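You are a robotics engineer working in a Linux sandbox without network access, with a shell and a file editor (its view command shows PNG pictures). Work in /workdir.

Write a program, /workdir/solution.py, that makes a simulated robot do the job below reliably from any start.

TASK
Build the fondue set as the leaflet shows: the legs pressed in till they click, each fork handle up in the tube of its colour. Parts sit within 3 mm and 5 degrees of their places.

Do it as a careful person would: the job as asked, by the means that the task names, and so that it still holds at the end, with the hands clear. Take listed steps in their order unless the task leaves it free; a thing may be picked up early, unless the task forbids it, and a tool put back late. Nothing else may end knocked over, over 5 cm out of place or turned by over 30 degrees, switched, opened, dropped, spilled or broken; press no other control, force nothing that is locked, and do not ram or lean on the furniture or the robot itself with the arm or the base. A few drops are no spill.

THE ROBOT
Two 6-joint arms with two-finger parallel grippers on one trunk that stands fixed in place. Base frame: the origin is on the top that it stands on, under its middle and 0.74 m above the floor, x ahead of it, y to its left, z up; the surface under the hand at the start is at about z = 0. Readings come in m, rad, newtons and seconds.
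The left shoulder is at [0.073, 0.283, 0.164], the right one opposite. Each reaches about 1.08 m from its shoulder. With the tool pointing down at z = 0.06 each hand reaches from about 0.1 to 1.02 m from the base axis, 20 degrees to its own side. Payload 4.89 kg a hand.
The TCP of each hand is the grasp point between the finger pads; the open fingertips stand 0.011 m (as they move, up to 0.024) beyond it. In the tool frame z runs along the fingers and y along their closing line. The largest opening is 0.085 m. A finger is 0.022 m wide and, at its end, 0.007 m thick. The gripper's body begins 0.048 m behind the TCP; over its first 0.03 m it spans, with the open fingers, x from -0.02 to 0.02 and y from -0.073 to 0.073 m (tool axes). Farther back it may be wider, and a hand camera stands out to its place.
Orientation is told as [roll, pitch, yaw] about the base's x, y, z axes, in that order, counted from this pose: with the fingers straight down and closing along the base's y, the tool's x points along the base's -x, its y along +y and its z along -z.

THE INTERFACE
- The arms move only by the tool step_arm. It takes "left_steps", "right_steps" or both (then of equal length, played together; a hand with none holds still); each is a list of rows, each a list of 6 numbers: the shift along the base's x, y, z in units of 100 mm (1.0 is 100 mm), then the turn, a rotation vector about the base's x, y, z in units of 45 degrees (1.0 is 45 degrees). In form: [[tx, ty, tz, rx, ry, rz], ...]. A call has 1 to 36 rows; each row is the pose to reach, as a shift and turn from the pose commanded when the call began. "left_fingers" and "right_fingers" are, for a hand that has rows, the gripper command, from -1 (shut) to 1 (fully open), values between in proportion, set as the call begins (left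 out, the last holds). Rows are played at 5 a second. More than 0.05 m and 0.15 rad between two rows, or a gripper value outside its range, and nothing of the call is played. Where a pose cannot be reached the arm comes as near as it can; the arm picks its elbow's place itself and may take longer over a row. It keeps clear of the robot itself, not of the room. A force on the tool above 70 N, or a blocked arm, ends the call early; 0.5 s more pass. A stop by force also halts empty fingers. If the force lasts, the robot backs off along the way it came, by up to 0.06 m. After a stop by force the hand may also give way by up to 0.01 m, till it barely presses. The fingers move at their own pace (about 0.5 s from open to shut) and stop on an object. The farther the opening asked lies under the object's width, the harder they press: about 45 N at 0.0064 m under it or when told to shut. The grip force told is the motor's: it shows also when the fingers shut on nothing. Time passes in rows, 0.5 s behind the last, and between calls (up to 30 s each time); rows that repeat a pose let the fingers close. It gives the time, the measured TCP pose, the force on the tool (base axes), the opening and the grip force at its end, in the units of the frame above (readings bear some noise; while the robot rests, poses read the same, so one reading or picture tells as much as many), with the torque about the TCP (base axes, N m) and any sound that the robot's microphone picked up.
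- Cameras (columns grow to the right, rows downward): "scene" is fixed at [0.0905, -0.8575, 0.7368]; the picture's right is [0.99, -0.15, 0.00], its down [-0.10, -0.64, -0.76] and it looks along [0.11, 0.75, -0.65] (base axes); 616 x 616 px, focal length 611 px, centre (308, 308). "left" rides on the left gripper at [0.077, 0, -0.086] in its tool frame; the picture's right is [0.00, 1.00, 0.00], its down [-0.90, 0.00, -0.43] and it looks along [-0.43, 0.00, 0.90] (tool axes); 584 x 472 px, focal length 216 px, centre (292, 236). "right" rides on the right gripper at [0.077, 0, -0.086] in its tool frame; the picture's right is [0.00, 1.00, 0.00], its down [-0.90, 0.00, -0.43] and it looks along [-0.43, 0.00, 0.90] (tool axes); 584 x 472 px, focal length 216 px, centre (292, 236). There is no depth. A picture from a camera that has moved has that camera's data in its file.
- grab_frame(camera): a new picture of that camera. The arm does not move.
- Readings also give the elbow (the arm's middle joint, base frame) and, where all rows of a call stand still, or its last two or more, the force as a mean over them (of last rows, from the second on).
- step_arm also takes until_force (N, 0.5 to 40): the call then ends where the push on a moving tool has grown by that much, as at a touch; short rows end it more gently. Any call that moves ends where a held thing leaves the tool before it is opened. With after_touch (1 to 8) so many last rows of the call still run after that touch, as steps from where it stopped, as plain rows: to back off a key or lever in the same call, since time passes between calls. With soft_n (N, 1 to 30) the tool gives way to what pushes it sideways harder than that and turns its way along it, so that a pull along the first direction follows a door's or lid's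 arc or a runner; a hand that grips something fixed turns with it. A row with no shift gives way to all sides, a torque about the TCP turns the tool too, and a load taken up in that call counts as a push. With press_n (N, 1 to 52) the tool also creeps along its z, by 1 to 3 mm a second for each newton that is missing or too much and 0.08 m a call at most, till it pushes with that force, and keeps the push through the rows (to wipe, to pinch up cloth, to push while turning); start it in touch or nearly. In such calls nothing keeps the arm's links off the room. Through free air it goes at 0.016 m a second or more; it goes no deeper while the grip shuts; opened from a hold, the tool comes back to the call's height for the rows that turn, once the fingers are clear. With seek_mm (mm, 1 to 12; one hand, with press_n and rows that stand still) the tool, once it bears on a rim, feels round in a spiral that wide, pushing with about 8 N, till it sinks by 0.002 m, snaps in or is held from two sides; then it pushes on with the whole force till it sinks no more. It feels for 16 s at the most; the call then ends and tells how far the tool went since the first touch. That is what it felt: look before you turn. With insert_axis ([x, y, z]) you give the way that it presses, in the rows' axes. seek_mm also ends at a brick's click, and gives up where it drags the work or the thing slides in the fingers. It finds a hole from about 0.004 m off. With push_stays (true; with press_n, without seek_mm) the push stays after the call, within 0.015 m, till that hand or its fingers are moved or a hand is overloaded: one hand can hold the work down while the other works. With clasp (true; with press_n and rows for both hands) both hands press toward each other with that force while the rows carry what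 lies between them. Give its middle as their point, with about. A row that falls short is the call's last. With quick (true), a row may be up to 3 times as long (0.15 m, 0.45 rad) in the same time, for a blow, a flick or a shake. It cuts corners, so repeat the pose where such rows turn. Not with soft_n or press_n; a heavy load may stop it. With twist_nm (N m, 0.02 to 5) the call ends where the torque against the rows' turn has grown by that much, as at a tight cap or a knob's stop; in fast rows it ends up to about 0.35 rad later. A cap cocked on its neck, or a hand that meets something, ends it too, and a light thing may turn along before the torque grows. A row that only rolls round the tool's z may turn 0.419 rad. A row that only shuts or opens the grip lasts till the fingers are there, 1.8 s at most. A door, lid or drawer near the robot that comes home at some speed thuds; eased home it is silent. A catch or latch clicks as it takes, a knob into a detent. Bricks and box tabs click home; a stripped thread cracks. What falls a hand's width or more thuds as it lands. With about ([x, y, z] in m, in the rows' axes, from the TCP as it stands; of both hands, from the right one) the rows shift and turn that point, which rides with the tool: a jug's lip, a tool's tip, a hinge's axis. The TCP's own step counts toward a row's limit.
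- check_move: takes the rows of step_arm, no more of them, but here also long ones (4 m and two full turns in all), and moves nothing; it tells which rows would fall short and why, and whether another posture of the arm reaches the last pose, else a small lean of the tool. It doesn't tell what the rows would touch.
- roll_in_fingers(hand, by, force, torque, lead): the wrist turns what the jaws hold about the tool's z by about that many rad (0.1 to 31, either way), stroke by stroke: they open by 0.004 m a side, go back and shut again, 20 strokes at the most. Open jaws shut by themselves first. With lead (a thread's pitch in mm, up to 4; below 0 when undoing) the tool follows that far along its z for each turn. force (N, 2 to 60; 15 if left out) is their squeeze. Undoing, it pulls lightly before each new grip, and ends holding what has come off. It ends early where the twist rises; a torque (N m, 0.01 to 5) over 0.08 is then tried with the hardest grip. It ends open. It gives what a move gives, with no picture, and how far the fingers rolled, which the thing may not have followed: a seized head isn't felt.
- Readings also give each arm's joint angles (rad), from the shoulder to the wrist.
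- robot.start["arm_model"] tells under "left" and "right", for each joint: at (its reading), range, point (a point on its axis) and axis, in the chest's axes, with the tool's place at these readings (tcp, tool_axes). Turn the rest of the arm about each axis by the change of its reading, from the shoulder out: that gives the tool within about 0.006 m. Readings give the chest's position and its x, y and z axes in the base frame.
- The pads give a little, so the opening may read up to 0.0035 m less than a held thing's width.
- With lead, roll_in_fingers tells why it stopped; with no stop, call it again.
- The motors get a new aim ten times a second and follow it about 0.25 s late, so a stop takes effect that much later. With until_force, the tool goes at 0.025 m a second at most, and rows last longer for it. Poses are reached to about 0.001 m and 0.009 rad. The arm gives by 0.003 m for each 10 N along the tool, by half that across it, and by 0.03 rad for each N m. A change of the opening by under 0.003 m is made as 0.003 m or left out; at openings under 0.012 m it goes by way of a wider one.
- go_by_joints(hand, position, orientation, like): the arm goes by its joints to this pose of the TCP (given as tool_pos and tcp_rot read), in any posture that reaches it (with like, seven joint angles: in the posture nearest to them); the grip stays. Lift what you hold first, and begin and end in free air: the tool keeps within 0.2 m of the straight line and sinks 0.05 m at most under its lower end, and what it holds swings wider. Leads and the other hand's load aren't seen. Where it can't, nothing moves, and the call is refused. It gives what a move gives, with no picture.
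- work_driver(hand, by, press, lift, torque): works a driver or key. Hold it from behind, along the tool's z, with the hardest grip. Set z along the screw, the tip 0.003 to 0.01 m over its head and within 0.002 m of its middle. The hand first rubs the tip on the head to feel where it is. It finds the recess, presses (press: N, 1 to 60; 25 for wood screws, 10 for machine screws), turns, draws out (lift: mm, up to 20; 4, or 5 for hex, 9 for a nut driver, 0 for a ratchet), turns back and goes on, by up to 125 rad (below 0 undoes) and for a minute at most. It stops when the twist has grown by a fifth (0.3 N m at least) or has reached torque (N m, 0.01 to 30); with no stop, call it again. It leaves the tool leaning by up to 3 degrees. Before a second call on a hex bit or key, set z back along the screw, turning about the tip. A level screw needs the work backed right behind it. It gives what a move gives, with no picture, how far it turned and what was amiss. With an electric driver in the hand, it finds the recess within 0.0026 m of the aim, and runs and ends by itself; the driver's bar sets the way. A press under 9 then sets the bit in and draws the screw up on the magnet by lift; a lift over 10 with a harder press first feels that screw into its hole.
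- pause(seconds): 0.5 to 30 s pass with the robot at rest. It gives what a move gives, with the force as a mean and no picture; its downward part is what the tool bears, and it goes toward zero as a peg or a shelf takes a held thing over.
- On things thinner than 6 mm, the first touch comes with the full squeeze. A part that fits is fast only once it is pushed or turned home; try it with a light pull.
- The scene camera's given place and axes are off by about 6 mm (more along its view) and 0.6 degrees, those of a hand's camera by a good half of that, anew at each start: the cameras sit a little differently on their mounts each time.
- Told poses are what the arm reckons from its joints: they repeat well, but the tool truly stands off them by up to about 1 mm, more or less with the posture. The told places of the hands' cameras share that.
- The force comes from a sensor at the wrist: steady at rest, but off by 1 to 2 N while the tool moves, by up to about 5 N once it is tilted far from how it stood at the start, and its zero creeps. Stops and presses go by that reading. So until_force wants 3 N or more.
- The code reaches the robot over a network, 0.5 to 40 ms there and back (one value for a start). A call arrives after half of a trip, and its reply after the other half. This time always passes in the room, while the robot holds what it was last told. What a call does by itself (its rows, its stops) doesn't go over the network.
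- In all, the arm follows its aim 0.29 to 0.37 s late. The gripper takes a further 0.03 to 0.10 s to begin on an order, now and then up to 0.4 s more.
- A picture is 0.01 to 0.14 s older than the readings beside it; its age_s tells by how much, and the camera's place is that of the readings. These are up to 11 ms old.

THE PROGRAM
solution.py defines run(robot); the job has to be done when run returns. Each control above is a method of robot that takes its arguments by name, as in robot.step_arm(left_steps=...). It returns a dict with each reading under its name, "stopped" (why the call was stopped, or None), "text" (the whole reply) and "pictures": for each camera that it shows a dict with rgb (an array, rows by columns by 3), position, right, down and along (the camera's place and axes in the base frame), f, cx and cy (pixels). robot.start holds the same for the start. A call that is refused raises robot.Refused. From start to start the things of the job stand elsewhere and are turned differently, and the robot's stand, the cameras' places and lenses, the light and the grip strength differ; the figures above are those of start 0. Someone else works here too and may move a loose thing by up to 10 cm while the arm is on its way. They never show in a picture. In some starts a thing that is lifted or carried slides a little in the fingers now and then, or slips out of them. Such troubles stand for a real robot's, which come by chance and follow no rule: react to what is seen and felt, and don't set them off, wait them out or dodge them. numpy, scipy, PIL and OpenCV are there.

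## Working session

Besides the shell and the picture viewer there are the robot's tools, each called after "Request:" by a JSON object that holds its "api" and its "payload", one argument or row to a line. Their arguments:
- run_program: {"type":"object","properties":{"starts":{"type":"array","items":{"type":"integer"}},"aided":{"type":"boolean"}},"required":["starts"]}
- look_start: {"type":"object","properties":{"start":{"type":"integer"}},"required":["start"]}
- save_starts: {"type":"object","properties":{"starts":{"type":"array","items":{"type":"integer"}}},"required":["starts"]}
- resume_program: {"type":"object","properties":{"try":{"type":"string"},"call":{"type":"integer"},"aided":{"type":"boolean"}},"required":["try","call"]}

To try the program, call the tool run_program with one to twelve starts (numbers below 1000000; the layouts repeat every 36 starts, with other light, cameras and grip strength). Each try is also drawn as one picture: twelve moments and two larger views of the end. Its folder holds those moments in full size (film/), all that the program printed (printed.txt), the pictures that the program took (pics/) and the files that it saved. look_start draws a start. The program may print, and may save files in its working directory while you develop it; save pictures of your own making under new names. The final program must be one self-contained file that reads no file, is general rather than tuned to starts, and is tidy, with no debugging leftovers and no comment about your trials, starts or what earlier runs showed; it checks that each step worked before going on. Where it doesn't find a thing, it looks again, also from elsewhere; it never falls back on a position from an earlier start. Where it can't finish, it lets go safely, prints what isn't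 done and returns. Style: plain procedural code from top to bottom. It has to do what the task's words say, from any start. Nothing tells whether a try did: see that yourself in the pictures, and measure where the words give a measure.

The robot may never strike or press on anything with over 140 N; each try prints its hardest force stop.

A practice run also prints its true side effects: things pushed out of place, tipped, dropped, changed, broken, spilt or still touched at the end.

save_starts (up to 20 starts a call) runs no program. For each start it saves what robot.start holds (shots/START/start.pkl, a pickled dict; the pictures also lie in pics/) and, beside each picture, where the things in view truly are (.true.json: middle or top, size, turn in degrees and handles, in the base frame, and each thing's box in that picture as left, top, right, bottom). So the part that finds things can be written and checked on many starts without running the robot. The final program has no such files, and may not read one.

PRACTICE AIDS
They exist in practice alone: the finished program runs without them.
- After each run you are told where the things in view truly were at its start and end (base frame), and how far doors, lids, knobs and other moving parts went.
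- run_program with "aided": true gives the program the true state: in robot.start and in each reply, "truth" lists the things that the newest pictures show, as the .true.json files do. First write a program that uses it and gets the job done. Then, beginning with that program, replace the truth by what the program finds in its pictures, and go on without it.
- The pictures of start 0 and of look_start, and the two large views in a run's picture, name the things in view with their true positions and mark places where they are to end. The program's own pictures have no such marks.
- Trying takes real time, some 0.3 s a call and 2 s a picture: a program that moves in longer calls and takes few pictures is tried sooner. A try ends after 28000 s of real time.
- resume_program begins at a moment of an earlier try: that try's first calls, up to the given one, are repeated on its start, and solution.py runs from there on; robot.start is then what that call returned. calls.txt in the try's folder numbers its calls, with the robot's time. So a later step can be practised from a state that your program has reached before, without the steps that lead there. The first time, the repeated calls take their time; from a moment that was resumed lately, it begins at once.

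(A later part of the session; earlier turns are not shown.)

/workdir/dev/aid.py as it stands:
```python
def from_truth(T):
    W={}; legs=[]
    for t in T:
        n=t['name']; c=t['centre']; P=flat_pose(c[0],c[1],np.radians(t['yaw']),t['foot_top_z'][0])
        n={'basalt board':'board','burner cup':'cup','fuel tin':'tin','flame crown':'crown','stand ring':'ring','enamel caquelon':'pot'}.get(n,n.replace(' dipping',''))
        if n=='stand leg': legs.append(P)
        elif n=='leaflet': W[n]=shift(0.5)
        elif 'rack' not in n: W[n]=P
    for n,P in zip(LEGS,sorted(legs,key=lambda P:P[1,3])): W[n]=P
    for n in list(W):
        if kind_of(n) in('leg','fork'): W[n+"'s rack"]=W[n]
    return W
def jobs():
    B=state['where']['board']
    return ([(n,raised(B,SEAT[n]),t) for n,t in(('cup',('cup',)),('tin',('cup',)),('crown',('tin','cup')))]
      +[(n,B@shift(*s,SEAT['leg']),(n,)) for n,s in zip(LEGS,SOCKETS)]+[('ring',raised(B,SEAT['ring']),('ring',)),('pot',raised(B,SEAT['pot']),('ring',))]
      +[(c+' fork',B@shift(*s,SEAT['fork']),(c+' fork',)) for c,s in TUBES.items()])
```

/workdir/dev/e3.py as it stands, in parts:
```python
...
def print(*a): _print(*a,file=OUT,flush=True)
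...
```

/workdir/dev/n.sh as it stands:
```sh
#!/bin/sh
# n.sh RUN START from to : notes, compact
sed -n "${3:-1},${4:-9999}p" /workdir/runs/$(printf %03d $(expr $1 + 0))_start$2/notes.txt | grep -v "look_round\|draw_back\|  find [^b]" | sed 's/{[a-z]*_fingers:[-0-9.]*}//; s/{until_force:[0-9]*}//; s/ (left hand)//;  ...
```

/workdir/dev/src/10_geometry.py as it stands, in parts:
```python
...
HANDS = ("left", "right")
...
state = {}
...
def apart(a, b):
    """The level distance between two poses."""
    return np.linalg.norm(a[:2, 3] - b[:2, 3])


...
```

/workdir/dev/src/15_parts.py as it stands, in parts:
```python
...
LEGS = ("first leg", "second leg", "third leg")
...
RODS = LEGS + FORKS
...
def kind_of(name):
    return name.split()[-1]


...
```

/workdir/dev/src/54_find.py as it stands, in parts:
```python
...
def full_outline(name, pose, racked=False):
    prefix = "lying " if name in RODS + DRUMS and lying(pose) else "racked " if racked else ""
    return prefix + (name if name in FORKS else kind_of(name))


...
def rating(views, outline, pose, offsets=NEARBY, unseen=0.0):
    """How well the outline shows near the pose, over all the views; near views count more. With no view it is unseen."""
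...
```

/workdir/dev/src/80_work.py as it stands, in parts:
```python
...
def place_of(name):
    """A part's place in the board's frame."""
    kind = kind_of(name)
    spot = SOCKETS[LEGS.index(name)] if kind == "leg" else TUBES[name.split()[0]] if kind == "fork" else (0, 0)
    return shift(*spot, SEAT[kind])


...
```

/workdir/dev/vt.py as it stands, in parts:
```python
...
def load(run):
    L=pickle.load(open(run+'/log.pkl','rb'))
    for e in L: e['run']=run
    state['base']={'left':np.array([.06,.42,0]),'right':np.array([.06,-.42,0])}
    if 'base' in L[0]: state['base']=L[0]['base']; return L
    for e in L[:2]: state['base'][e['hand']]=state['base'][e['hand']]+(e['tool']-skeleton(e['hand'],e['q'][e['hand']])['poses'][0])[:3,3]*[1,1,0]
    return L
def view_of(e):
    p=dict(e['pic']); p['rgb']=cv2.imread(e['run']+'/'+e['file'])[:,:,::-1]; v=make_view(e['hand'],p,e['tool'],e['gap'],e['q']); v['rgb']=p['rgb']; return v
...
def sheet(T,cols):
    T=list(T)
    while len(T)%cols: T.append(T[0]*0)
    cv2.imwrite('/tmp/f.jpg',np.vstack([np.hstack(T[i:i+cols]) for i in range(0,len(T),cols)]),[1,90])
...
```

```bash
cd /workdir && W=150 sh dev/n.sh 25 55 517 554; cat > /tmp/a.py <<'E'
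exec(open('/workdir/dev/vt.py').read())
L=load('/workdir/runs/025_start55')
T=[]
for k in (131,133,134):
    e=[e for e in L if e['file']=='v%03d.png'%k][0]
    T.append(cv2.imread(e['run']+'/'+e['file']))
sheet(T,3)
E
OPENBLAS_NUM_THREADS=1 python3 /tmp/a.py
```

```text
lift_out [green fork left] -> None  
<<< install  -> False  
>>> survey [[red fork green fork blue fork yellow fork]]
find board [0.3838 <312.3 -37.4 0.0 y-17.5 l0.0>]
find_things [[v119 v120 v121 v122 v123 v124]] -> [green fork]  
fallen green fork [[0.6792 <264.6 381.1 8.0 y-120.1 l1.1>] [0.384 <299.9 406.2 -2.5 y-149.7 l16.7>] [0.3668 <239.9 400.5 10.5 y-117.7 l9.4>]] ERR 0.9 
inspected green fork [0.5381 <255.3 379.7 12.1 y-120.0 l1.9>] ERR -3.7 -0.0 3.5 tilt 1
<<< survey  -> None  (18.8s)
#418 attempt:1623 l t=860.6 p=[0.2553 0.3794 0.2524] F=[0.2 -0.2 0.8] g=0.0853  
>>> install [green fork left <0.0 0.0 174.2 y-60.0 l180.0> None]
locate green fork v128 score 0.84 <264.1 380.5 8.0 y-0.0 l0.9> ERR 0.8 -0.1 -0.5 tilt 1
#420 grip:1427 l t=862.2 p=[0.2642 0.3806 0.2421] F=[0.3 -0.3 0.6] g=0.0422  
#421 grip:1428 l t=865.7 p=[0.2642 0.3801 0.1824] F=[-0.8 0.1 -0.2] g=0.0422  
locate green fork v129 score 0.83 <264.1 380.5 8.0 y-0.0 l0.9> ERR 0.7 -0.0 -0.5 tilt 1
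#423 grip:1438 l t=867.5 p=[0.2642 0.3801 0.1826] F=[-0.5 0.1 0.4] g=0.0129  
#425 grip:1449 l t=868.9 p=[0.2642 0.3801 0.1826] F=[-0.6 0.2 0.4] g=0.0129  
grip [green fork left <0.0 0.0 174.2 y-60.0 l180.0> v128] -> <0.4 0.0 174.6 y-59.9 l179.6>  
#426 lift_out:1456 l t=871.1 p=[0.264 0.3799 0.2126] F=[0.1 -0.3 -0.2] g=0.0129  
#427 lift_out:1460 l t=872.8 p=[0.2638 0.3798 0.2526] F=[0.1 -0.5 -0.1] g=0.0129  
lift_out [green fork left] -> True  
#429 carry:1478 l t=877.2 p=[0.3055 0.2404 0.2651] F=[-0.5 0.5 -0.6] g=0.0129  
#430 carry:1478 l t=881.3 p=[0.233 0.0639 0.2654] F=[1.8 1.6 -0.7] g=0.0133  
```

View /tmp/f.jpg

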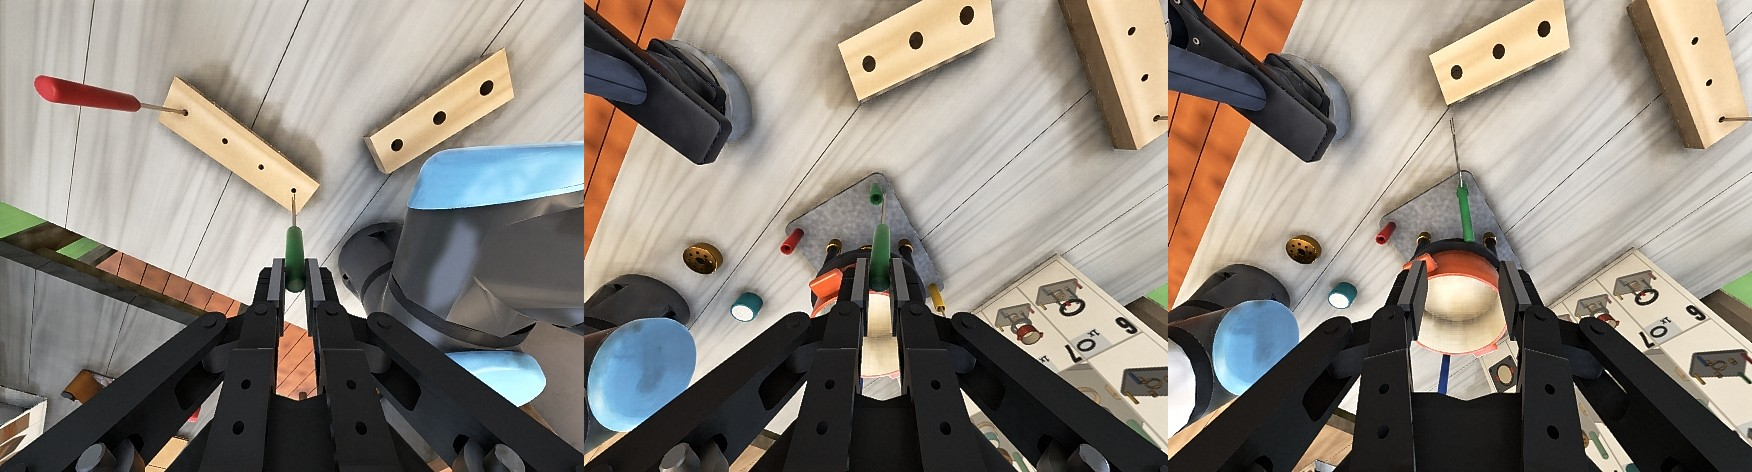

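```bash
cd /workdir && cat > /tmp/b.py <<'E'
import glob,re,collections
S=collections.defaultdict(list)
for f in sorted(glob.glob('/workdir/runs/0[12]*_start*/notes.txt')):
    run=f.split('/')[3]
    if int(run[:3])<17: continue
    for l in open(f):
        m=re.match(r'\s*held_pose (.*?) (v\d+) score ([-\d.]+) -> ([-\d.]+)(.*)ERR ([-\d.]+) ([-\d.]+) ([-\d.]+)(.*)',l)
        if m:
            kind=m[1].split()[-1]; S[kind].append((float(m[3]),float(m[4]),float(m[8]),run,m[2]))
            if abs(float(m[8]))>3.5 or abs(float(m[3])-float(m[4]))>.15 : print(run,l.strip()[10:150])
import numpy as np
for k,v in S.items():
    a=np.array([x[1] for x in v]); print(k,len(a),np.percentile(a,[0,1,5,25,50,90]).round(2))
E
python3 /tmp/b.py
```

```text
017_start37 tin v21 score 0.50 -> 0.67 SLID [0.576, 0.28, 1.23] <126.6 -191.6 91.3 y62.3 l0.9> ERR 0.5 -0.4 1.3 tilt 0
017_start37 pot v57 score -0.08 -> 0.49 SLID [1.617, 0.673, -0.599] <127.5 -191.0 140.8 y-87.9 l1.6> ERR -0.1 0.7 -0.2 yaw -1.9 tilt 1
017_start37 green fork v111 score -0.04 -> 0.61 SLID [3.519, -11.816, 3.631] <62.0 -310.4 94.3 y-117.7 l1.9> ERR 4.1 -12.4 4.8 tilt 2
017_start37 green fork v112 score 0.00 -> 0.31 SLID [-6.047, 19.894, -14.372] <53.1 -280.1 61.0 y-117.8 l5.0> ERR 0.7 0.2 -10.9 tilt 0
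017_start37 green fork v113 score -0.08 -> 0.83 SLID [6.802, -21.418, 5.733] <67.2 -319.9 96.8 y-117.6 l4.7> ERR 5.3 -14.8 -5.1 tilt 5
017_start37 green fork v114 score 0.00 -> 0.26 SLID [-6.456, 20.768, -10.759] <52.2 -278.3 65.6 y-117.5 l5.0> ERR 1.7 -0.9 -17.3 tilt 0
017_start37 green fork v115 score 0.00 -> 0.00  <59.0 -300.1 90.7 y-117.6 l0.1> ERR 2.0 -3.2 -17.8 tilt 4
017_start37 green fork v116 score 0.00 -> 0.00  <59.8 -299.3 76.3 y-117.6 l0.1> ERR 1.8 -3.4 -18.2 tilt 4
017_start38 third leg v47 score 0.30 -> 0.70 SLID [1.683, -0.541, -11.24] <225.8 223.5 29.0 y139.5 l0.2> ERR 2.6 -0.5 -11.0 tilt 0
017_start38 ring v51 score 0.51 -> 0.86 SLID [0.45, -1.181, 0.364] <283.9 194.4 144.2 y-55.8 l0.2> ERR -0.1 -0.6 0.2 yaw -0.8 tilt 0
017_start38 pot v57 score 0.07 -> 0.59 SLID [-1.608, -2.097, -0.617] <281.9 193.4 140.6 y4.8 l1.6> ERR -0.8 -0.7 0.6 yaw -0.2 tilt 2
017_start40 pot v65 score -0.06 -> 0.44 SLID [-0.909, 1.431, -4.431] <342.8 67.5 136.4 y87.6 l1.6> ERR 0.5 0.8 -0.6 yaw -2.4 tilt 2
017_start41 crown v27 score 0.51 -> 0.67 SLID [0.564, 0.186, 0.299] <354.1 153.9 100.1 y50.5 l0.5> ERR 1.1 -0.1 0.6 tilt 0
017_start41 pot v73 score 0.05 -> 0.52 SLID [-2.059, 0.643, -0.613] <351.7 154.6 141.6 y95.8 l1.3> ERR 0.4 0.2 0.6 yaw 0.8 tilt 2
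017_start41 green fork v111 score 0.34 -> 0.59 SLID [1.467, 0.506, -1.831] <414.7 266.0 74.3 y-114.4 l0.1> ERR 2.8 -0.2 -2.2 tilt 0
018_start42 first leg v32 score 0.59 -> 0.89 SLID [-1.125, -0.722, -0.245] <169.3 12.3 75.7 y-93.4 l0.3> ERR 0.1 -0.6 0.7 tilt 0
018_start42 ring v98 score 0.39 -> 0.80 SLID [-0.659, -1.41, 0.102] <235.9 24.7 144.1 y-138.6 l0.4> ERR -1.0 -0.3 0.1 yaw 0.4 tilt 0
018_start42 pot v131 score 0.10 -> 0.47 SLID [-1.521, -0.987, -1.471] <233.2 25.0 140.1 y101.3 l2.0> ERR -1.1 0.0 0.0 yaw 2.3 tilt 2
018_start42 pot v143 score 0.21 -> 0.64 SLID [0.335, -2.195, -0.286] <236.9 24.6 141.6 y99.8 l2.1> ERR -0.6 -1.2 0.6 yaw -0.2 tilt 2
018_start42 pot v144 score 0.45 -> 0.71 SLID [-0.864, -1.262, -0.343] <233.5 26.2 141.9 y-78.4 l0.2> ERR -1.4 0.3 0.9 yaw -0.4 tilt 0
018_start42 pot v145 score 0.30 -> 0.72 SLID [-2.091, -1.663, -0.247] <232.6 24.8 141.5 y-79.3 l2.4> ERR -1.2 -0.3 0.5 yaw -0.3 tilt 2
019_start42 first leg v32 score 0.38 -> 0.71 SLID [-0.283, 0.81, -1.278] <170.1 13.7 74.4 y-93.5 l0.1> ERR 1.1 0.8 -1.6 tilt 0
020_start42 first leg v45 score 0.52 -> 0.80 SLID [-0.776, -0.194, -0.386] <169.7 12.7 75.6 y-94.0 l0.3> ERR 0.6 -0.1 -0.4 tilt 1
020_start43 second leg v40 score 0.46 -> 0.78 SLID [0.59, -1.238, -1.237] <415.3 -17.9 75.0 y88.6 l0.2> ERR 1.2 -2.0 0.0 tilt 0
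020_start43 pot v87 score 0.09 -> 0.62 SLID [0.718, -2.06, -0.098] <351.3 -34.1 141.7 y163.7 l2.0> ERR 0.4 -1.2 0.7 yaw -3.3 tilt 2
020_start43 green fork v121 score 0.09 -> 0.56 SLID [-6.927, -3.782, 2.498] <425.0 -135.2 93.1 y44.0 l1.1> ERR 0.6 0.7 4.6 tilt 3
020_start43 green fork v122 score 0.48 -> 0.48  <431.4 -131.5 76.6 y43.9 l0.2> ERR 0.5 0.8 4.1 tilt 3
021_start45 tin v30 score 0.74 -> 0.89 SLID [0.154, -0.33, 0.924] <213.4 -117.5 90.8 y62.4 l0.3> ERR 0.3 0.4 0.8 tilt 0
021_start45 pot v96 score -0.02 -> 0.45 SLID [1.274, 3.375, 0.813] <214.6 -113.8 142.3 y167.8 l4.9> ERR -2.6 0.5 2.2 yaw 1.8 tilt 6
021_start45 pot v102 score -0.02 -> 0.65 SLID [-0.754, 1.737, -0.655] <211.5 -115.4 141.3 y-12.6 l1.8> ERR 0.3 1.0 0.2 yaw -2.6 tilt 2
021_start46 ring v115 score 0.07 -> 0.43 SLID [0.129, 0.552, -5.548] <392.1 66.3 138.6 y13.5 l0.5> ERR 0.2 0.2 1.6 yaw -0.5 tilt 3
021_start46 ring v116 score 0.45 -> 0.79 SLID [-0.332, 0.251, -2.209] <392.4 66.2 116.2 y13.4 l2.3> ERR 0.5 0.1 -0.8 yaw 0.4 tilt 2
021_start46 pot v130 score 0.20 -> 0.70 SLID [1.714, 1.638, -2.562] <394.0 67.2 139.0 y72.4 l1.7> ERR 0.2 1.7 -0.0 yaw 0.4 tilt 2
021_start47 cup v24 score 0.45 -> 0.67 SLID [-0.278, 0.94, 0.326] <233.1 -57.8 91.7 y-146.7 l0.2> ERR 0.1 0.2 0.7 tilt 0
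022_start48 ring v55 score 0.62 -> 0.78 SLID [-0.556, -0.033, 0.662] <322.8 173.9 118.8 y1.7 l0.2> ERR -0.2 -0.1 -0.2 yaw -0.3 tilt 0
022_start48 pot v68 score 0.12 -> 0.60 SLID [-1.0, -2.241, -0.847] <321.9 171.6 140.0 y0.3 l2.2> ERR 0.1 -0.8 -0.1 yaw -2.7 tilt 2
022_start48 green fork v140 score 0.24 -> 0.52 SLID [-1.174, 0.341, -1.639] <214.5 242.6 89.2 y-72.7 l0.7> ERR 0.7 0.6 -1.3 tilt 0
022_start49 pot v69 score 0.13 -> 0.56 SLID [-1.474, 0.656, -0.987] <178.2 -55.3 140.3 y95.0 l2.2> ERR 0.4 -0.9 0.2 yaw 1.0 tilt 2
022_start50 first leg v46 score 0.44 -> 0.76 SLID [1.917, 3.44, -3.48] <286.6 149.3 72.7 y-49.6 l0.3> ERR 2.4 3.4 -3.3 tilt 0
022_start50 ring v51 score 0.64 -> 0.84 SLID [-1.005, 0.457, 0.293] <348.7 157.9 144.0 y-19.8 l0.4> ERR -0.3 0.9 -0.0 yaw 0.2 tilt 0
022_start50 pot v57 score 0.10 -> 0.43 SLID [-1.22, -1.702, -0.979] <345.1 155.4 140.8 y-79.7 l1.9> ERR -0.3 1.4 -0.2 yaw -2.7 tilt 2
022_start50 green fork v99 score 0.29 -> 0.53 SLID [-0.335, 1.368, -0.527] <297.7 43.6 90.6 y-139.2 l0.3> ERR -0.6 2.1 0.1 tilt 0
022_start51 first leg v34 score 0.40 -> 0.74 SLID [1.001, -0.31, -1.536] <441.8 -139.4 74.1 y-47.3 l0.1> ERR 0.8 -0.5 -0.9 tilt 0
022_start51 pot v57 score 0.35 -> 0.66 SLID [-0.375, 1.886, -0.816] <374.8 -152.6 140.8 y103.8 l2.1> ERR -1.0 0.1 -0.2 yaw -0.2 tilt 2
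022_start52 first leg v34 score 0.50 -> 0.83 SLID [1.811, -0.872, -1.865] <407.1 -89.7 73.5 y4.1 l0.3> ERR 1.2 -1.5 -1.5 tilt 0
022_start52 third leg v46 score 0.51 -> 0.82 SLID [0.759, -2.066, -2.067] <311.2 -154.3 73.6 y-25.7 l0.2> ERR 0.3 -2.2 -1.4 tilt 0
022_start52 pot v57 score 0.03 -> 0.50 SLID [-1.168, 0.993, -0.945] <336.5 -91.0 140.4 y-86.8 l1.6> ERR 0.0 0.1 0.4 yaw 0.2 tilt 2
022_start53 pot v66 score 0.26 -> 0.58 SLID [-1.171, 1.856, -0.68] <376.2 -31.0 140.4 y-9.8 l2.0> ERR 0.0 0.0 0.4 yaw 0.2 tilt 2
022_start53 green fork v84 score 0.45 -> 0.67 SLID [-0.286, -0.982, 0.961] <467.7 -123.3 91.9 y-54.8 l0.4> ERR -1.3 0.3 0.4 tilt 0
023_start54 crown v27 score 0.52 -> 0.71 SLID [-0.735, 0.553, 1.203] <370.3 -13.7 100.8 y-146.1 l0.2> ERR -0.7 0.3 0.3 tilt 0
023_start54 pot v57 score 0.17 -> 0.63 SLID [1.503, -0.874, -1.025] <372.6 -15.6 140.9 y-176.8 l1.6> ERR -0.2 0.9 -0.1 yaw -4.8 tilt 2
023_start54 pot v63 score 0.23 -> 0.59 SLID [-1.773, 0.918, -0.271] <369.7 -14.2 141.6 y-176.1 l1.6> ERR -0.5 0.3 0.6 yaw -0.1 tilt 2
023_start72 pot v57 score 0.12 -> 0.49 SLID [-1.206, 1.068, -0.85] <355.9 -22.9 140.6 y89.4 l2.0> ERR -0.2 1.3 0.6 yaw -2.6 tilt 2
023_start73 cup v16 score 0.53 -> 0.53  <124.4 -191.6 28.1 y-27.3 l0.3> ERR 0.4 -2.6 -3.9 tilt 0
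023_start73 tin v21 score 0.71 -> 0.86 SLID [-0.997, 1.219, 0.799] <122.7 -190.4 90.7 y63.2 l0.3> ERR -0.3 -0.3 0.7 tilt 0
023_start73 ring v51 score 0.62 -> 0.83 SLID [-0.322, -0.967, -0.141] <122.3 -193.7 143.8 y-26.9 l0.2> ERR -0.7 -0.7 -0.2 yaw 0.1 tilt 0
023_start73 pot v57 score -0.11 -> 0.71 SLID [0.659, -0.879, -1.545] <124.5 -193.5 140.4 y-87.0 l0.9> ERR -1.9 -0.0 -0.6 yaw -1.0 tilt 1
023_start74 crown v27 score 0.58 -> 0.73 SLID [0.661, 0.023, -0.044] <284.3 196.4 99.8 y64.4 l0.2> ERR 1.3 0.4 0.3 tilt 0
023_start74 ring v51 score 0.56 -> 0.86 SLID [-0.218, 0.844, 0.292] <283.9 196.1 143.7 y-55.7 l0.3> ERR 0.9 0.1 -0.3 yaw -0.7 tilt 0
023_start74 pot v57 score 0.27 -> 0.57 SLID [-1.095, -2.22, -0.421] <282.6 193.8 141.5 y4.5 l2.2> ERR 0.3 -0.1 0.5 yaw -0.5 tilt 2
023_start74 green fork v64 score 0.34 -> 0.77 SLID [0.26, 0.812, -2.413] <395.0 133.4 88.6 y-70.7 l0.3> ERR 0.6 0.5 0.1 tilt 0
023_start75 crown v27 score 0.33 -> 0.66 SLID [0.985, -0.623, 0.4] <367.3 -33.1 100.2 y95.3 l0.2> ERR 0.3 -0.1 0.7 tilt 0
023_start75 pot v57 score 0.18 -> 0.56 SLID [0.625, -1.629, -1.727] <366.6 -34.4 139.1 y170.7 l1.6> ERR 0.7 1.1 -0.9 yaw -4.3 tilt 3
023_start75 pot v63 score 0.24 -> 0.51 SLID [-1.375, 0.984, -1.488] <363.5 -31.5 140.1 y-9.0 l1.6> ERR 0.4 -0.0 0.1 yaw -0.0 tilt 1
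023_start79 tin v21 score 0.62 -> 0.78 SLID [-1.033, -0.471, 0.63] <349.6 -33.0 90.6 y73.9 l0.5> ERR -0.5 -1.1 0.6 tilt 0
023_start79 crown v27 score 0.58 -> 0.74 SLID [0.179, -1.124, -0.657] <351.2 -34.2 98.9 y44.1 l0.2> ERR 0.2 -1.1 -0.6 tilt 0
023_start79 pot v57 score 0.14 -> 0.59 SLID [0.238, -2.49, -0.737] <351.2 -34.2 140.8 y164.0 l2.1> ERR -0.4 -2.1 0.7 yaw -5.0 tilt 2
023_start79 pot v63 score 0.14 -> 0.55 SLID [-1.412, 0.66, -1.34] <349.3 -33.1 140.3 y167.1 l1.6> ERR -0.8 -1.3 0.2 yaw 0.1 tilt 2
023_start80 tin v21 score 0.63 -> 0.81 SLID [0.257, 0.266, 1.089] <349.1 103.3 91.1 y44.9 l0.4> ERR -1.0 0.3 1.1 tilt 0
023_start80 crown v27 score 0.44 -> 0.65 SLID [-0.997, 0.473, -1.185] <347.7 103.1 98.6 y-120.3 l0.2> ERR -0.3 0.1 -0.9 tilt 0
023_start80 pot v57 score 0.10 -> 0.54 SLID [0.523, -0.995, -1.556] <349.2 102.8 139.4 y-1.2 l1.4> ERR -1.2 0.5 -0.7 yaw -1.2 tilt 2
023_start80 red fork v103 score 0.51 -> 0.73 SLID [-0.94, -0.899, -0.266] <453.3 173.0 90.6 y-105.2 l0.1> ERR -0.7 -0.9 0.1 tilt 0
023_start81 tin v21 score 0.72 -> 0.88 SLID [-0.782, 1.612, 1.197] <212.0 -115.5 91.0 y61.0 l0.3> ERR -1.0 0.6 1.0 tilt 0
023_start81 crown v27 score 0.53 -> 0.74 SLID [0.632, 1.085, -0.529] <212.6 -116.6 99.5 y46.7 l0.1> ERR 0.5 1.4 -1.0 tilt 0
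023_start81 ring v51 score 0.59 -> 0.82 SLID [-0.023, -0.85, 0.154] <212.5 -117.1 144.4 y-74.2 l0.2> ERR -0.5 -0.1 0.4 yaw -0.2 tilt 0
023_start81 pot v57 score 0.25 -> 0.66 SLID [-0.406, -1.455, -1.177] <211.8 -119.2 140.5 y-13.5 l1.8> ERR -0.4 0.9 -0.5 yaw -1.5 tilt 2
023_start81 pot v58 score 0.47 -> 0.64 SLID [0.214, 0.252, -0.706] <213.1 -116.1 116.6 y-14.0 l0.2> ERR 0.0 0.8 -0.4 yaw -2.0 tilt 0
023_start81 yellow fork v153 score 0.42 -> 0.64 SLID [-0.745, -0.889, 0.096] <92.9 -160.8 90.7 y-88.8 l0.2> ERR -0.9 -0.0 0.2 tilt 0
023_start82 tin v29 score 0.69 -> 0.88 SLID [0.26, 1.135, 0.564] <392.7 68.1 90.1 y117.9 l0.2> ERR -0.4 1.0 0.1 tilt 0
023_start82 third leg v49 score 0.25 -> 0.72 SLID [1.55, -0.49, -3.793] <345.2 21.1 35.9 y42.6 l0.0> ERR 1.2 -0.9 -3.1 tilt 0
023_start82 pot v65 score 0.01 -> 0.57 SLID [-1.749, 0.827, -4.622] <389.6 66.8 137.2 y70.8 l1.4> ERR 0.3 1.2 0.2 yaw -2.2 tilt 2
023_start82 green fork v124 score 0.05 -> 0.49 SLID [-0.528, -0.139, -3.273] <491.5 143.0 87.9 y-32.7 l0.4> ERR 0.7 -0.4 -1.6 tilt 0
023_start82 blue fork v159 score 0.30 -> 0.52 SLID [-1.364, 1.31, -1.805] <290.1 -11.9 89.1 y-92.7 l0.5> ERR -0.4 0.6 -1.4 tilt 0
023_start83 pot v75 score 0.36 -> 0.66 SLID [-1.31, 1.751, -0.96] <232.7 -57.5 140.8 y-11.2 l1.7> ERR -1.0 0.5 0.8 yaw 0.8 tilt 2
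023_start83 red fork v131 score 0.53 -> 0.74 SLID [0.224, -1.5, 0.515] <115.4 -111.5 90.8 y-100.8 l0.3> ERR 0.5 -0.9 0.3 tilt 0
024_start44 tin v48 score 0.15 -> 0.83 SLID [0.131, 0.261, -2.737] <348.7 102.5 87.3 y29.8 l0.7> ERR -0.4 0.3 1.3 tilt 0
024_start53 cup v27 score 0.23 -> 0.66 SLID [-0.647, -0.215, -2.858] <376.6 -33.3 88.4 y-39.3 l0.1> ERR -0.4 0.7 0.4 tilt 0
025_start42 first leg v56 score 0.34 -> 0.74 SLID [2.389, 7.282, -1.23] <173.3 21.0 38.6 y-108.6 l1.3> ERR 1.7 6.1 -0.4 tilt 0
025_start42 first leg v57 score 0.24 -> 0.81 SLID [-1.93, -5.962, 3.98] <168.9 8.3 80.2 y-108.7 l1.2> ERR -0.6 0.2 0.2 tilt 2
025_start42 first leg v58 score 0.41 -> 0.77 SLID [2.864, 8.146, -1.225] <173.6 21.6 39.2 y-108.3 l1.6> ERR 2.2 7.3 -0.8 tilt 4
025_start42 pot v91 score 0.31 -> 0.84 SLID [1.08, 0.039, -0.574] <236.4 26.8 140.4 y101.0 l2.0> ERR 0.2 -1.1 0.4 yaw -1.0 tilt 2
025_start42 green fork v194 score 0.55 -> 0.55  <189.0 -93.2 90.5 y-49.1 l0.2> ERR -0.1 0.4 -5.0 tilt 1
025_start42 green fork v195 score 0.54 -> 0.54  <187.7 -92.4 75.7 y-49.1 l0.2> ERR 0.6 0.2 -4.8 tilt 1
025_start42 green fork v205 score 0.52 -> 0.52  <191.1 -97.4 90.8 y-64.2 l0.1> ERR -2.0 0.4 -6.7 tilt 1
025_start42 green fork v207 score 0.59 -> 0.59  <191.5 -96.9 91.0 y-64.2 l0.1> ERR -1.5 0.9 -6.5 tilt 1
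025_start42 green fork v209 score 0.48 -> 0.48  <190.5 -98.1 90.7 y-63.9 l0.3> ERR -2.1 0.2 -6.8 tilt 0
025_start42 green fork v220 score 0.41 -> 0.41  <191.7 -96.8 91.1 y10.9 l0.2> ERR -1.2 -1.2 -6.4 tilt 0
025_start42 green fork v221 score 0.51 -> 0.51  <184.8 -91.0 75.7 y10.9 l0.2> ERR -1.2 -0.3 -6.8 tilt 0
025_start51 second leg v128 score 0.01 -> 0.27 SLID [-0.527, 0.985, -1.195] <331.8 -101.1 74.4 y-46.4 l0.9> ERR 0.5 0.3 0.4 tilt 6
025_start51 second leg v129 score 0.07 -> 0.37 SLID [-1.669, -2.438, -3.012] <321.4 -110.2 72.7 y-122.0 l2.0> ERR -2.0 -2.9 -3.4 tilt 27
025_start51 second leg v228 score 0.26 -> 0.47 SLID [2.721, -2.568, -0.599] <330.0 -111.4 76.0 y-44.7 l0.6> ERR 6.0 -5.9 1.0 tilt 12
025_start51 second leg v270 score 0.27 -> 0.51 SLID [4.694, -0.767, -2.745] <329.4 -114.3 73.6 y-14.4 l0.3> ERR -0.4 0.8 -3.4 tilt 28
025_start51 second leg v271 score 0.18 -> 0.39 SLID [-3.94, 0.783, 2.287] <320.7 -112.6 78.5 y-14.3 l0.4> ERR -5.1 1.2 -1.5 tilt 35
025_start51 second leg v308 score 0.01 -> 0.24 SLID [0.216, 0.192, 4.017] <322.6 -116.0 80.4 y-74.8 l0.7> ERR -0.0 1.4 -13.6 tilt 12
025_start51 second leg v309 score 0.30 -> 0.30  <324.6 -104.0 76.6 y-30.4 l0.6> ERR -0.9 1.1 -14.4 tilt 13
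025_start51 second leg v310 score 0.12 -> 0.12  <330.9 -99.5 78.0 y-47.8 l0.3> ERR -0.9 1.6 -14.0 tilt 15
025_start51 second leg v351 score 0.30 -> 0.30  <339.6 -100.7 75.9 y-49.2 l0.1> ERR 10.6 -11.7 -4.1 tilt 33
025_start51 second leg v352 score 0.26 -> 0.26  <339.6 -100.5 76.4 y-49.2 l0.1> ERR 10.6 -11.5 -4.6 tilt 33
025_start55 pot v75 score 0.24 -> 0.66 SLID [-1.092, 1.111, -0.754] <311.1 -35.5 140.3 y-17.4 l1.6> ERR 0.7 -0.2 0.3 yaw -0.4 tilt 2
025_start55 yellow fork v94 score 0.01 -> 0.51 SLID [-2.032, 1.645, 0.016] <432.5 0.5 91.1 y-137.8 l0.1> ERR -1.6 1.6 2.6 tilt 0
025_start55 green fork v132 score 0.16 -> 0.16  <235.6 64.7 90.8 y-167.5 l0.8> ERR -2.5 -3.0 22.3 tilt 3
025_start55 green fork v133 score 0.13 -> 0.13  <235.0 64.2 76.2 y-167.5 l0.4> ERR -1.3 -4.4 22.7 tilt 4
cup 60 [0.41 0.45 0.53 0.66 0.7  0.76]
tin 56 [0.67 0.68 0.71 0.76 0.8  0.86]
crown 58 [0.42 0.44 0.47 0.61 0.65 0.73]
leg 186 [0.12 0.22 0.32 0.71 0.77 0.86]
ring 52 [0.43 0.53 0.68 0.78 0.82 0.86]
pot 64 [0.43 0.43 0.43 0.51 0.57 0.69]
fork 191 [0.   0.12 0.34 0.49 0.57 0.72]
```

```bash
cd /workdir && OPENBLAS_NUM_THREADS=1 python3 dev/s.py 25 51 42 | cut -c1-1500; grep -n "DROPPED" runs/025_start51/notes.txt; 
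```

```text
42 n=762 t=1642.5 cpu 203.4 S@1 r|sec:r|fir:r thud DROPc@88 FAIL@75 S@95 r i0.64 stopover|fir:r90 FAIL@131 S@146 r i0.66 stopover FAIL@181 S@198 r|fir:l46 slid7@241 seek@245 slid6@251 slid8@254 seek@258 FAIL@226|fir:l|thi:r DROPc@319 FAIL@306 S@326 r i0.81|thi:l|rin:l|pot:r|red:l DROPc@457 FAIL@444 S@464 r i0.78 nostop|blu:l thud DROPc@503 thud FAIL@490 S@510 r i0.73 nostop stopover|blu:l90 FAIL@538 S@556 r nostop|blu:l54 none@582 FAIL@578 S@587 r i0.83 nostop err-3.1,-0.3@638 nostop|gre:l thud DROPc@656 thud FAIL@643 S@663 r i0.72 nostop nostop|yel:l DROPl@700 FAIL@689 S@707 r i0.63 nostop nostop nostop stopover|gre:l75 FAIL@765 S@782 r nostop|gre:l46 seek@822 seek@835 seek@848 FAIL@802 S@861 r nostop|gre:l54 err-4.6,4.2@882 err-4.6,4.2@885 noboard@895 noboard@900 noboard@905 FAIL@881 S@916 r nostop|gre:r46 err-5.4,4.4@938 err-5.1,4.6@941 nostop S@966 r nostop S@983 r nostop 
    FINAL cup 234.4/0 tin 435.0/0 cro 427.3/0 rin 0.0/0 caq 0.0/0/y1 gre 4.6/3 blu 1.0/0 yel 3.2/3 red 546.6/107 Not done, these parts are not in place: red fork
51 n=1102 t=3175.8 cpu 1529. S@1 r|fir:r|sec:l DROPc@87 FAIL@74 S@94 r i0.55 i0 <2 i0.30 r i0.54 i0.23 i0 <4 r i0.54 r i0.52|thi:r thud DROPc@225 FAIL@212 S@232 r i0.74 i0.49 i0 <2 i0.31 r i0.54 i0.34 i0.32 r i0.51 r i0.55|sec:l46 STOP@375 slid3@379 STOP@381 STOP@386 seek@390 FAIL@361 S@398 r i0.33 i0 <2 i0.31 r i0.37 i0.27 i0.23 r i0.30 r|sec:r54 STOP@526 STOP@531 STOP@536 FAIL@512 S@545 r i0.45 i0.24 i0.30 r i0.32 i0.21 i0.28 r r|sec:l54 STOP@672 slid3@675 STOP@677 STOP@682 FAIL@658 S@691 r i0.25 i0.03 i0.26 r i0 <4 r r|sec:r54 STOP@807 slid5@810 STOP@812 slid4@815 STOP@817 seek@821 FAIL@793 S@829 r i0.32 i0.31 i0.27 r r r slid4@944 STOP@946 STOP@951 STOP@957 seek@962 FAIL@927 S@970 r i0.68 i0.29 i0.39 i0.34 r r r|sec:l46 STOP@1091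 STOP@1096 STOP@1101 FAIL@1077 S@1108 r i0.42 i0.35 i0.21 i0.43 i0.28 i0.12 r i0.45 i0.29 i0.43 r r S@1236 r i0.20 i0 <2 i0.26 i0 <2 i0.24 i0.22 r i0.25 i0.32 i0.33 i0.15 r r i0.24 Traceback (most recent call last):@1367 
    FINAL cup 202.1/0 tin 192.4/0 cro 286.6/0 rin 261.2/0 caq 492.8/0/y-83 gre 390.7/0 blu 580.2/0 yel 533.9/0 red 366.3/0 EXCEPTION RuntimeError('cap')
87:DROPPED second leg carry <331.5 -106.1 158.6 y133.1 l180.0>
225:DROPPED third leg carry <326.4 -9.6 160.7 y-136.8 l179.6>
```

```bash
cd /workdir && W=150 sh dev/n.sh 25 51 356 397; cat > /tmp/a.py <<'E'
exec(open('/workdir/dev/vt.py').read())
L=load('/workdir/runs/025_start51')
T=[]
for k in (125,126,127,128,129,130):
    e=[e for e in L if e['file']=='v%03d.png'%k][0]
    T.append(cv2.resize(cv2.imread(e['run']+'/'+e['file'])[130:350,170:420],None,fx=2,fy=2))
sheet(T,3)
E
OPENBLAS_NUM_THREADS=1 python3 /tmp/a.py
```

```text
inspected third leg [0.5545 <331.9 -106.1 17.5 y0.0 l0.5>] ERR -0.6 -1.0 0.5
<<< survey  -> None  (165.0s)
#300 attempt:1623 r t=816.2 p=[0.4389 -0.484 0.3599] F=[0.2 0.5 -0.4] g=0.0852  ['head pan tilt: [-0.318 1.044]']
#301 attempt:1623 l t=820.5 p=[0.4101 0.2044 0.2801] F=[-1.4 0.3 0.4] g=0.0852  ['head pan tilt: [-0.318 1.044]']
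#302 attempt:1623 l t=824.6 p=[0.3341 0.0123 0.0963] F=[-2.1 -0.8 0.9] g=0.0852  ['head pan tilt: [-0.318 1.044]']
>>> install [second leg left <-20.0 0.0 57.9 y180.0 l134.0> None]
locate second leg v125 score 0.85 <293.8 53.6 6.1 y-47.1 l89.8> ERR -0.0 -0.6 -0.7 tilt 90
#304 grip:1427 l t=826.4 p=[0.3344 0.0121 0.0866] F=[-2.0 -0.3 0.6] g=0.0219  ['head pan tilt: [-0.318 1.044]']
#305 grip:1428 l t=830.1 p=[0.3341 0.0121 0.0268] F=[-1.8 -0.4 0.8] g=0.0219  ['head pan tilt: [-0.318 1.044]']
locate second leg v126 score 0.83 <294.0 53.3 5.8 y-46.7 l89.6> ERR 0.2 -0.9 -0.8 tilt 90
#307 grip:1438 l t=832.0 p=[0.3342 0.0121 0.0268] F=[-1.6 -0.3 0.9] g=0.0139  ['head pan tilt: [-0.318 1.044]']
#309 grip:1449 l t=833.4 p=[0.3341 0.0121 0.0268] F=[-1.8 -0.5 0.9] g=0.0139  ['head pan tilt: [-0.318 1.044]']
grip [second leg left <-20.0 0.0 57.9 y180.0 l134.0> v125] -> <27.2 0.0 54.8 y-180.0 l134.0>  
#310 lift_out:1456 l t=835.7 p=[0.3339 0.0122 0.0567] F=[-2.0 -0.3 -0.2] g=0.0139  ['head pan tilt: [-0.318 1.044]']
#311 lift_out:1460 l t=837.2 p=[0.3344 0.0119 0.0968] F=[-1.7 -0.5 -0.2] g=0.0139  ['head pan tilt: [-0.318 1.044]']
lift_out [second leg left] -> True  
#312 carry:1478 l t=841.5 p=[0.3177 -0.0878 0.1333] F=[5.5 8.8 -2.4] g=0.0139  ['head pan tilt: [-0.318 1.044]']
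held_pose second leg v128 score 0.01 -> 0.27 SLID [-0.527 0.985 -1.195] <331.8 -101.1 74.4 y-46.4 l0.9> ERR 0.5 0.3 0.4 tilt 6
board v128 True score 0.59 share 0.80 ERR -0.2 0.2 -0.3 yaw 0.1
#314 put:1517 l t=842.9 p=[0.3176 -0.0877 0.1322] F=[3.6 5.4 -4.5] g=0.0139  ['head pan tilt: [-0.318 1.044]' 'stopped in row 3
#315 rise:1389 l t=844.0 p=[0.3168 -0.0892 0.1429] F=[2.6 3.9 -4.1] g=0.0139  ['head pan tilt: [-0.318 1.044]']
#316 carry:1478 l t=845.1 p=[0.3163 -0.0932 0.139] F=[6.2 10.9 4.6] g=0.0139  ['head pan tilt: [-0.318 1.044]']
#317 carry:1478 l t=848.8 p=[0.3351 -0.0919 0.1344] F=[-10.2 12.9 7.8] g=0.0139  ['head pan tilt: [-0.318 1.044]']
held_pose second leg v129 score 0.07 -> 0.37 SLID [-1.669 -2.438 -3.012] <321.4 -110.2 72.7 y-122.0 l2.0> ERR -2.0 -2.9 -3.4 tilt 27
board v129 True score 0.64 share 0.79 ERR -0.0 0.0 -0.3 yaw 0.1
#319 put:1517 l t=850.1 p=[0.3354 -0.0911 0.1341] F=[0.4 2.1 -2.1] g=0.0139  ['head pan tilt: [-0.318 1.044]' 'stopped in row 2
#320 rise:1389 l t=851.2 p=[0.3352 -0.0917 0.1439] F=[0.6 -0.1 -2.3] g=0.0139  ['head pan tilt: [-0.318 1.044]']
#321 carry:1478 l t=854.9 p=[0.3135 -0.0925 0.1382] F=[1.9 -0.5 -2.2] g=0.0139  ['head pan tilt: [-0.318 1.044]']
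held_pose second leg v130 score 0.29 -> 0.29  <329.4 -108.4 76.4 y-46.0 l0.2> ERR 2.3 -2.5 -2.6 tilt 27
board v130 True score 0.59 share 0.82 ERR -0.1 0.1 -0.3 yaw 0.3
#323 put:1517 l t=856.6 p=[0.3135 -0.093 0.1283] F=[2.3 0.6 -2.0] g=0.0139  ['head pan tilt: [-0.318 1.044]' 'stopped in row 5
#324 rise:1389 l t=857.7 p=[0.3134 -0.093 0.1384] F=[2.6 -0.1 -2.5] g=0.0139  ['head pan tilt: [-0.318 1.044]']
#325 carry:1478 l t=862.2 p=[0.3366 0.0092 0.0886] F=[-1.7 -0.4 0.4] g=0.0136  ['head pan tilt: [-0.318 1.044]']
#326 lower:1486 l t=867.6 p=[0.3368 0.0093 0.0429] F=[-1.2 -0.1 0.0] g=0.0136  ['head pan tilt: [-0.318 1.044]' 'stopped in row 24
#327 lower:1488 l t=889.3 p=[0.337 0.0099 0.0261] F=[-2.2 1.5 8.7] g=0.0136 {press_n:8 seek_mm:4} ['the left tool went since the first touch: [0.0003 
#328 rise:1389 l t=890.2 p=[0.3371 0.0099 0.0261] F=[-1.5 -0.4 1.1] g=0.0136  ['head pan tilt: [-0.318 1.044]']
#329 lower:1490 l t=891.3 p=[0.3372 0.0098 0.0261] F=[-1.2 -0.4 1.1] g=0.0136  ['head pan tilt: [-0.318 1.044]' 'stopped in row 3
lower [second leg left <337.0 8.9 28.7 y134.3 l136.4>] -> True  
#330 let_go:1393 l t=893.4 p=[0.3372 0.0098 0.0261] F=[-1.5 -0.3 0.6] g=0.0343  ['head pan tilt: [-0.318 1.044]']
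#331 rise:1389 l t=895.1 p=[0.337 0.0098 0.0956] F=[-2.0 -0.9 0.4] g=0.0343  ['head pan tilt: [-0.318 1.044]']
put [second leg left <27.2 0.0 54.8 y-180.0 l134.0>] -> False  
<<< install  -> False  (1.2s)
```

View /tmp/f.jpg

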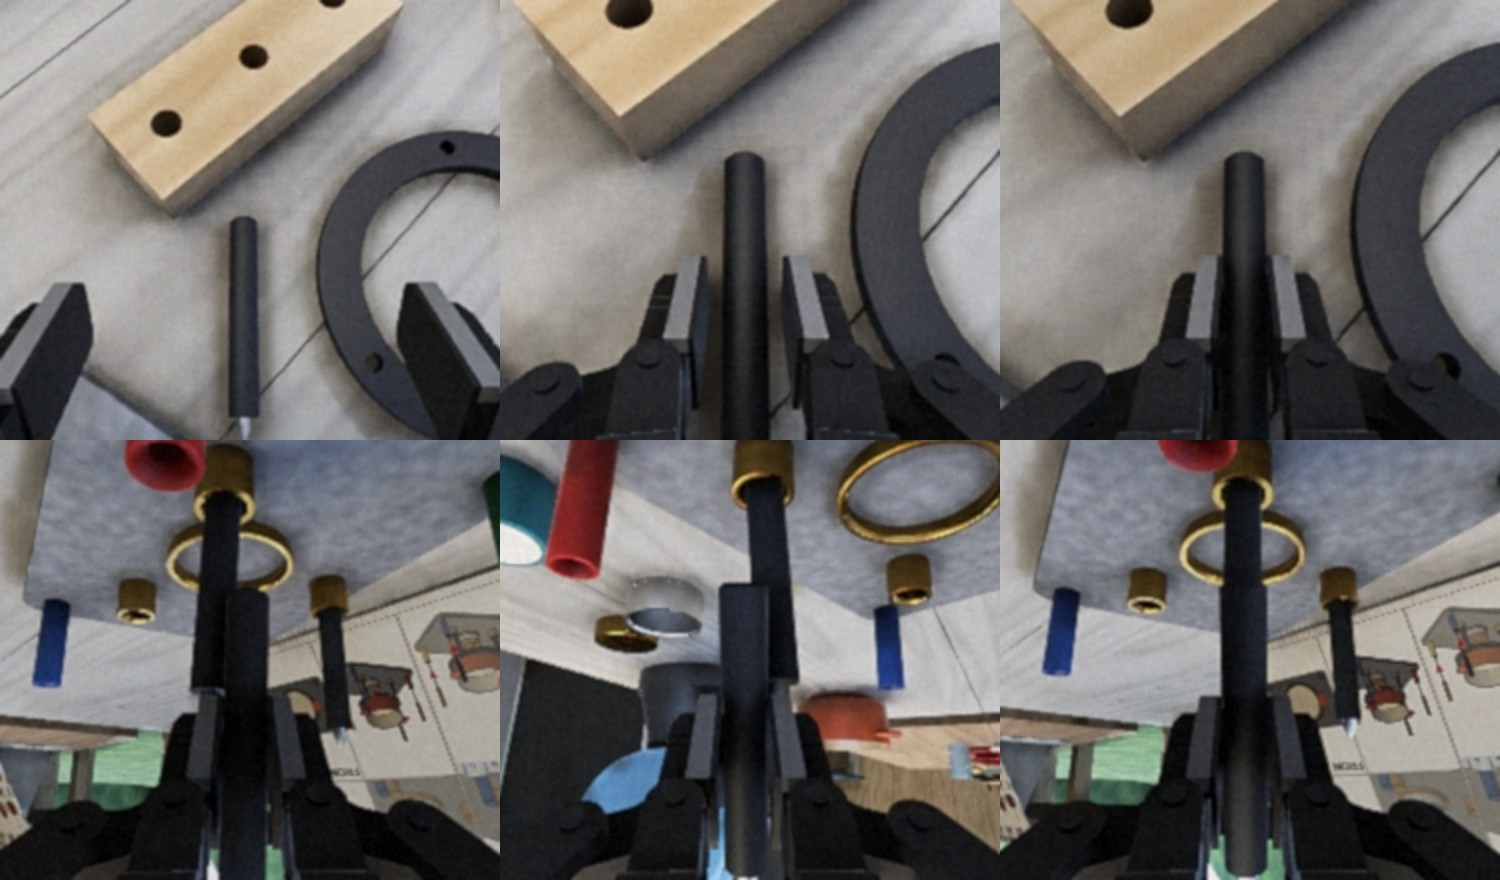

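```bash
cd /workdir && cat dev/ed.py; cat dev/pl.py; grep -n "held_pose\|check_place\|def _wrap\|WATCH" dev/debug.py | head; cat > /tmp/a.py <<'E'
exec(open('/workdir/dev/vt.py').read())
import re
exec(open('/workdir/dev/src/80_work.py').read())
# ratings of rods at their places in survey views
for run in sorted(glob.glob('/workdir/runs/02[235]_start*')):
    L=load(run); txt=open(run+'/notes.txt').read()
    byf={e['file'][:-4].replace('v0','v',1).replace('v0','v',1):e for e in L}
    for m in list(re.finditer(r'find_things \[\[(.*?)\]\]',txt))[1:7]:
        es=[byf[t] for t in m[1].split() if t in byf]
        if len(es)!=6: continue
        state['mount']=es[-1]['mount'] if 'mount' in es[-1] else {h:np.eye(4) for h in HANDS}
        V=[view_of(e) for e in es]; W=from_truth(sum((e['truth'] for e in es),[]))
        if 'board' not in W: continue
        out=[]
        for n in RODS:
            T=W['board']@place_of(n); there=any(kind_of(k)==kind_of(n) and apart(P,T)<.005 for k,P in W.items())
            out.append(('+' if there else '-')+'%.2f'%rating(V,full_outline(n,T,n in LEGS),T))
        print(run[-11:],' '.join(out))
E
OPENBLAS_NUM_THREADS=1 python3 /tmp/a.py 2>&1 | tail -50
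```

```text
def sub(f,a,b,n=1):
    f='/workdir/dev/src/'+f if '/' not in f else f
    s=open(f).read(); assert s.count(a)>=1,(f,a); open(f,'w').write(s.replace(a,b) if n==0 else s.replace(a,b,n))
def func(f,name,new):
    import re
    f='/workdir/dev/src/'+f if '/' not in f else f
    s=open(f).read(); a=s.index('def '+name+'('); m=re.search(r'\n\n\n|\n\n\Z|\n\Z',s[a:]); 
    s=s[:a]+new.strip('\n')+s[a+m.start():] if new.strip() else s[:a]+s[a+m.end():]
    open(f,'w').write(s)
def within(f,name,a,b):
    f='/workdir/dev/src/'+f if '/' not in f else f
    s=open(f).read(); i=s.index('def '+name+'('); j=(s+'\n\n\n').index('\n\n\n',i); assert a in s[i:j],(name,a); open(f,'w').write(s[:i]+s[i:j].replace(a,b)+s[j:])
"""exec: planning state from the last logged picture of a run"""
import glob,pickle,sys,time
for f in sorted(glob.glob('/workdir/dev/src/*.py')): exec(compile(open(f).read(),f,'exec'))
np.set_printoptions(precision=3,suppress=True,linewidth=200)
def from_log(run,k=-1):
    e=pickle.load(open(f'/workdir/runs/{run}/log.pkl','rb'))[k]; state.clear()
    state.update(base=e['base'],where=dict(e['where']),aboard=dict(e['aboard']),done=set(e["aboard"]),calibrated=set(HANDS),slipped={},fallen=set(e['fallen']),held=(),placings=[],tried={n:[] for n in PARTS},missed={n:[] for n in PARTS},mount=e['mount'])
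    state['aim']={h:skeleton(h,e['q'][h])['poses'][0] for h in HANDS}
    state['reading']={h+'_finger_gap':.085 for h in HANDS}
    return e
61:for _n in _OPEN+_ERR+('find_things','choose_stopover','lower','grip','lift_out','put','press_home','check_place'): _trace(_n)
62:_hp=held_pose
63:def held_pose(name,view,tool,in_tool):
65:    dbg('  held_pose',name,_fmt(view),'score %.2f -> %.2f'%(agreement(view,o,tool@in_tool)[0][0],agreement(view,o,tool@r)[0][0]),'' if r is in_tool else 'SLID '+_fmt(((tool@r)[:3,3]-(tool@in_tool)[:3,3])*1000),_fmt(tool@r),_truth_near(tool@r,name)); return r
022_start48 -0.47 +0.45 -0.46 -0.13 -0.07 -0.08 -0.08
022_start49 -0.24 -0.29 -0.42 -0.05 -0.06 -0.14 -0.11
022_start53 -0.32 -0.26 -0.28 -0.10 -0.10 -0.09 -0.18
023_start55 -0.25 -0.32 -0.28 -0.03 -0.05 -0.06 -0.07
023_start55 -0.25 -0.33 -0.25 -0.20 -0.08 -0.04 -0.06
023_start55 -0.26 -0.31 -0.22 -0.21 -0.08 -0.05 -0.05
023_start73 -0.26 +0.08 -0.43 -0.15 +0.40 +0.50 +0.50
023_start73 -0.27 +0.10 -0.39 -0.17 +0.41 +0.56 +0.52
023_start78 -0.26 -0.30 -0.24 -0.06 -0.16 -0.05 -0.08
023_start78 -0.31 -0.29 -0.27 -0.03 -0.10 -0.06 -0.07
023_start78 -0.29 -0.26 -0.30 -0.04 -0.09 -0.04 -0.07
023_start80 +0.46 -0.03 -0.43 -0.05 +0.63 +0.61 +0.45
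023_start82 -0.18 -0.26 -0.26 -0.08 -0.08 -0.08 -0.05
023_start83 -0.11 -0.12 -0.20 -0.01 -0.00 -0.00 -0.01
023_start83 -0.13 -0.13 -0.17 -0.01 -0.00 -0.00 -0.01
025_start42 -0.38 +0.75 -0.40 -0.07 -0.02 -0.18 -0.07
025_start42 -0.37 +0.75 -0.38 -0.07 -0.03 -0.18 -0.08
025_start42 -0.31 -0.77 -0.36 -0.10 -0.06 -0.18 -0.07
025_start42 -0.79 +0.82 -0.32 -0.04 -0.13 -0.03 -0.07
025_start42 -0.14 +0.29 -0.40 -0.05 -0.01 -0.11 -0.07
025_start42 -0.17 +0.31 -0.46 -0.06 -0.01 -0.10 -0.08
025_start51 +0.78 -0.75 -0.24 -0.16 -0.08 -0.08 -0.09
025_start51 +0.73 -0.72 -0.31 -0.08 -0.06 -0.04 -0.11
025_start55 -0.24 -0.28 -0.28 -0.07 -0.10 -0.04 -0.11
025_start55 +0.70 -0.28 -0.29 -0.06 -0.10 -0.04 -0.10
025_start55 -0.72 -0.28 +0.71 -0.06 -0.09 -0.04 -0.10
025_start55 -0.27 -0.41 +0.46 -0.01 -0.12 -0.10 -0.02
025_start55 -0.31 -0.41 +0.45 -0.00 -0.10 -0.10 -0.17
025_start55 -0.21 -0.43 +0.50 -0.00 -0.01 +0.44 -0.04
```

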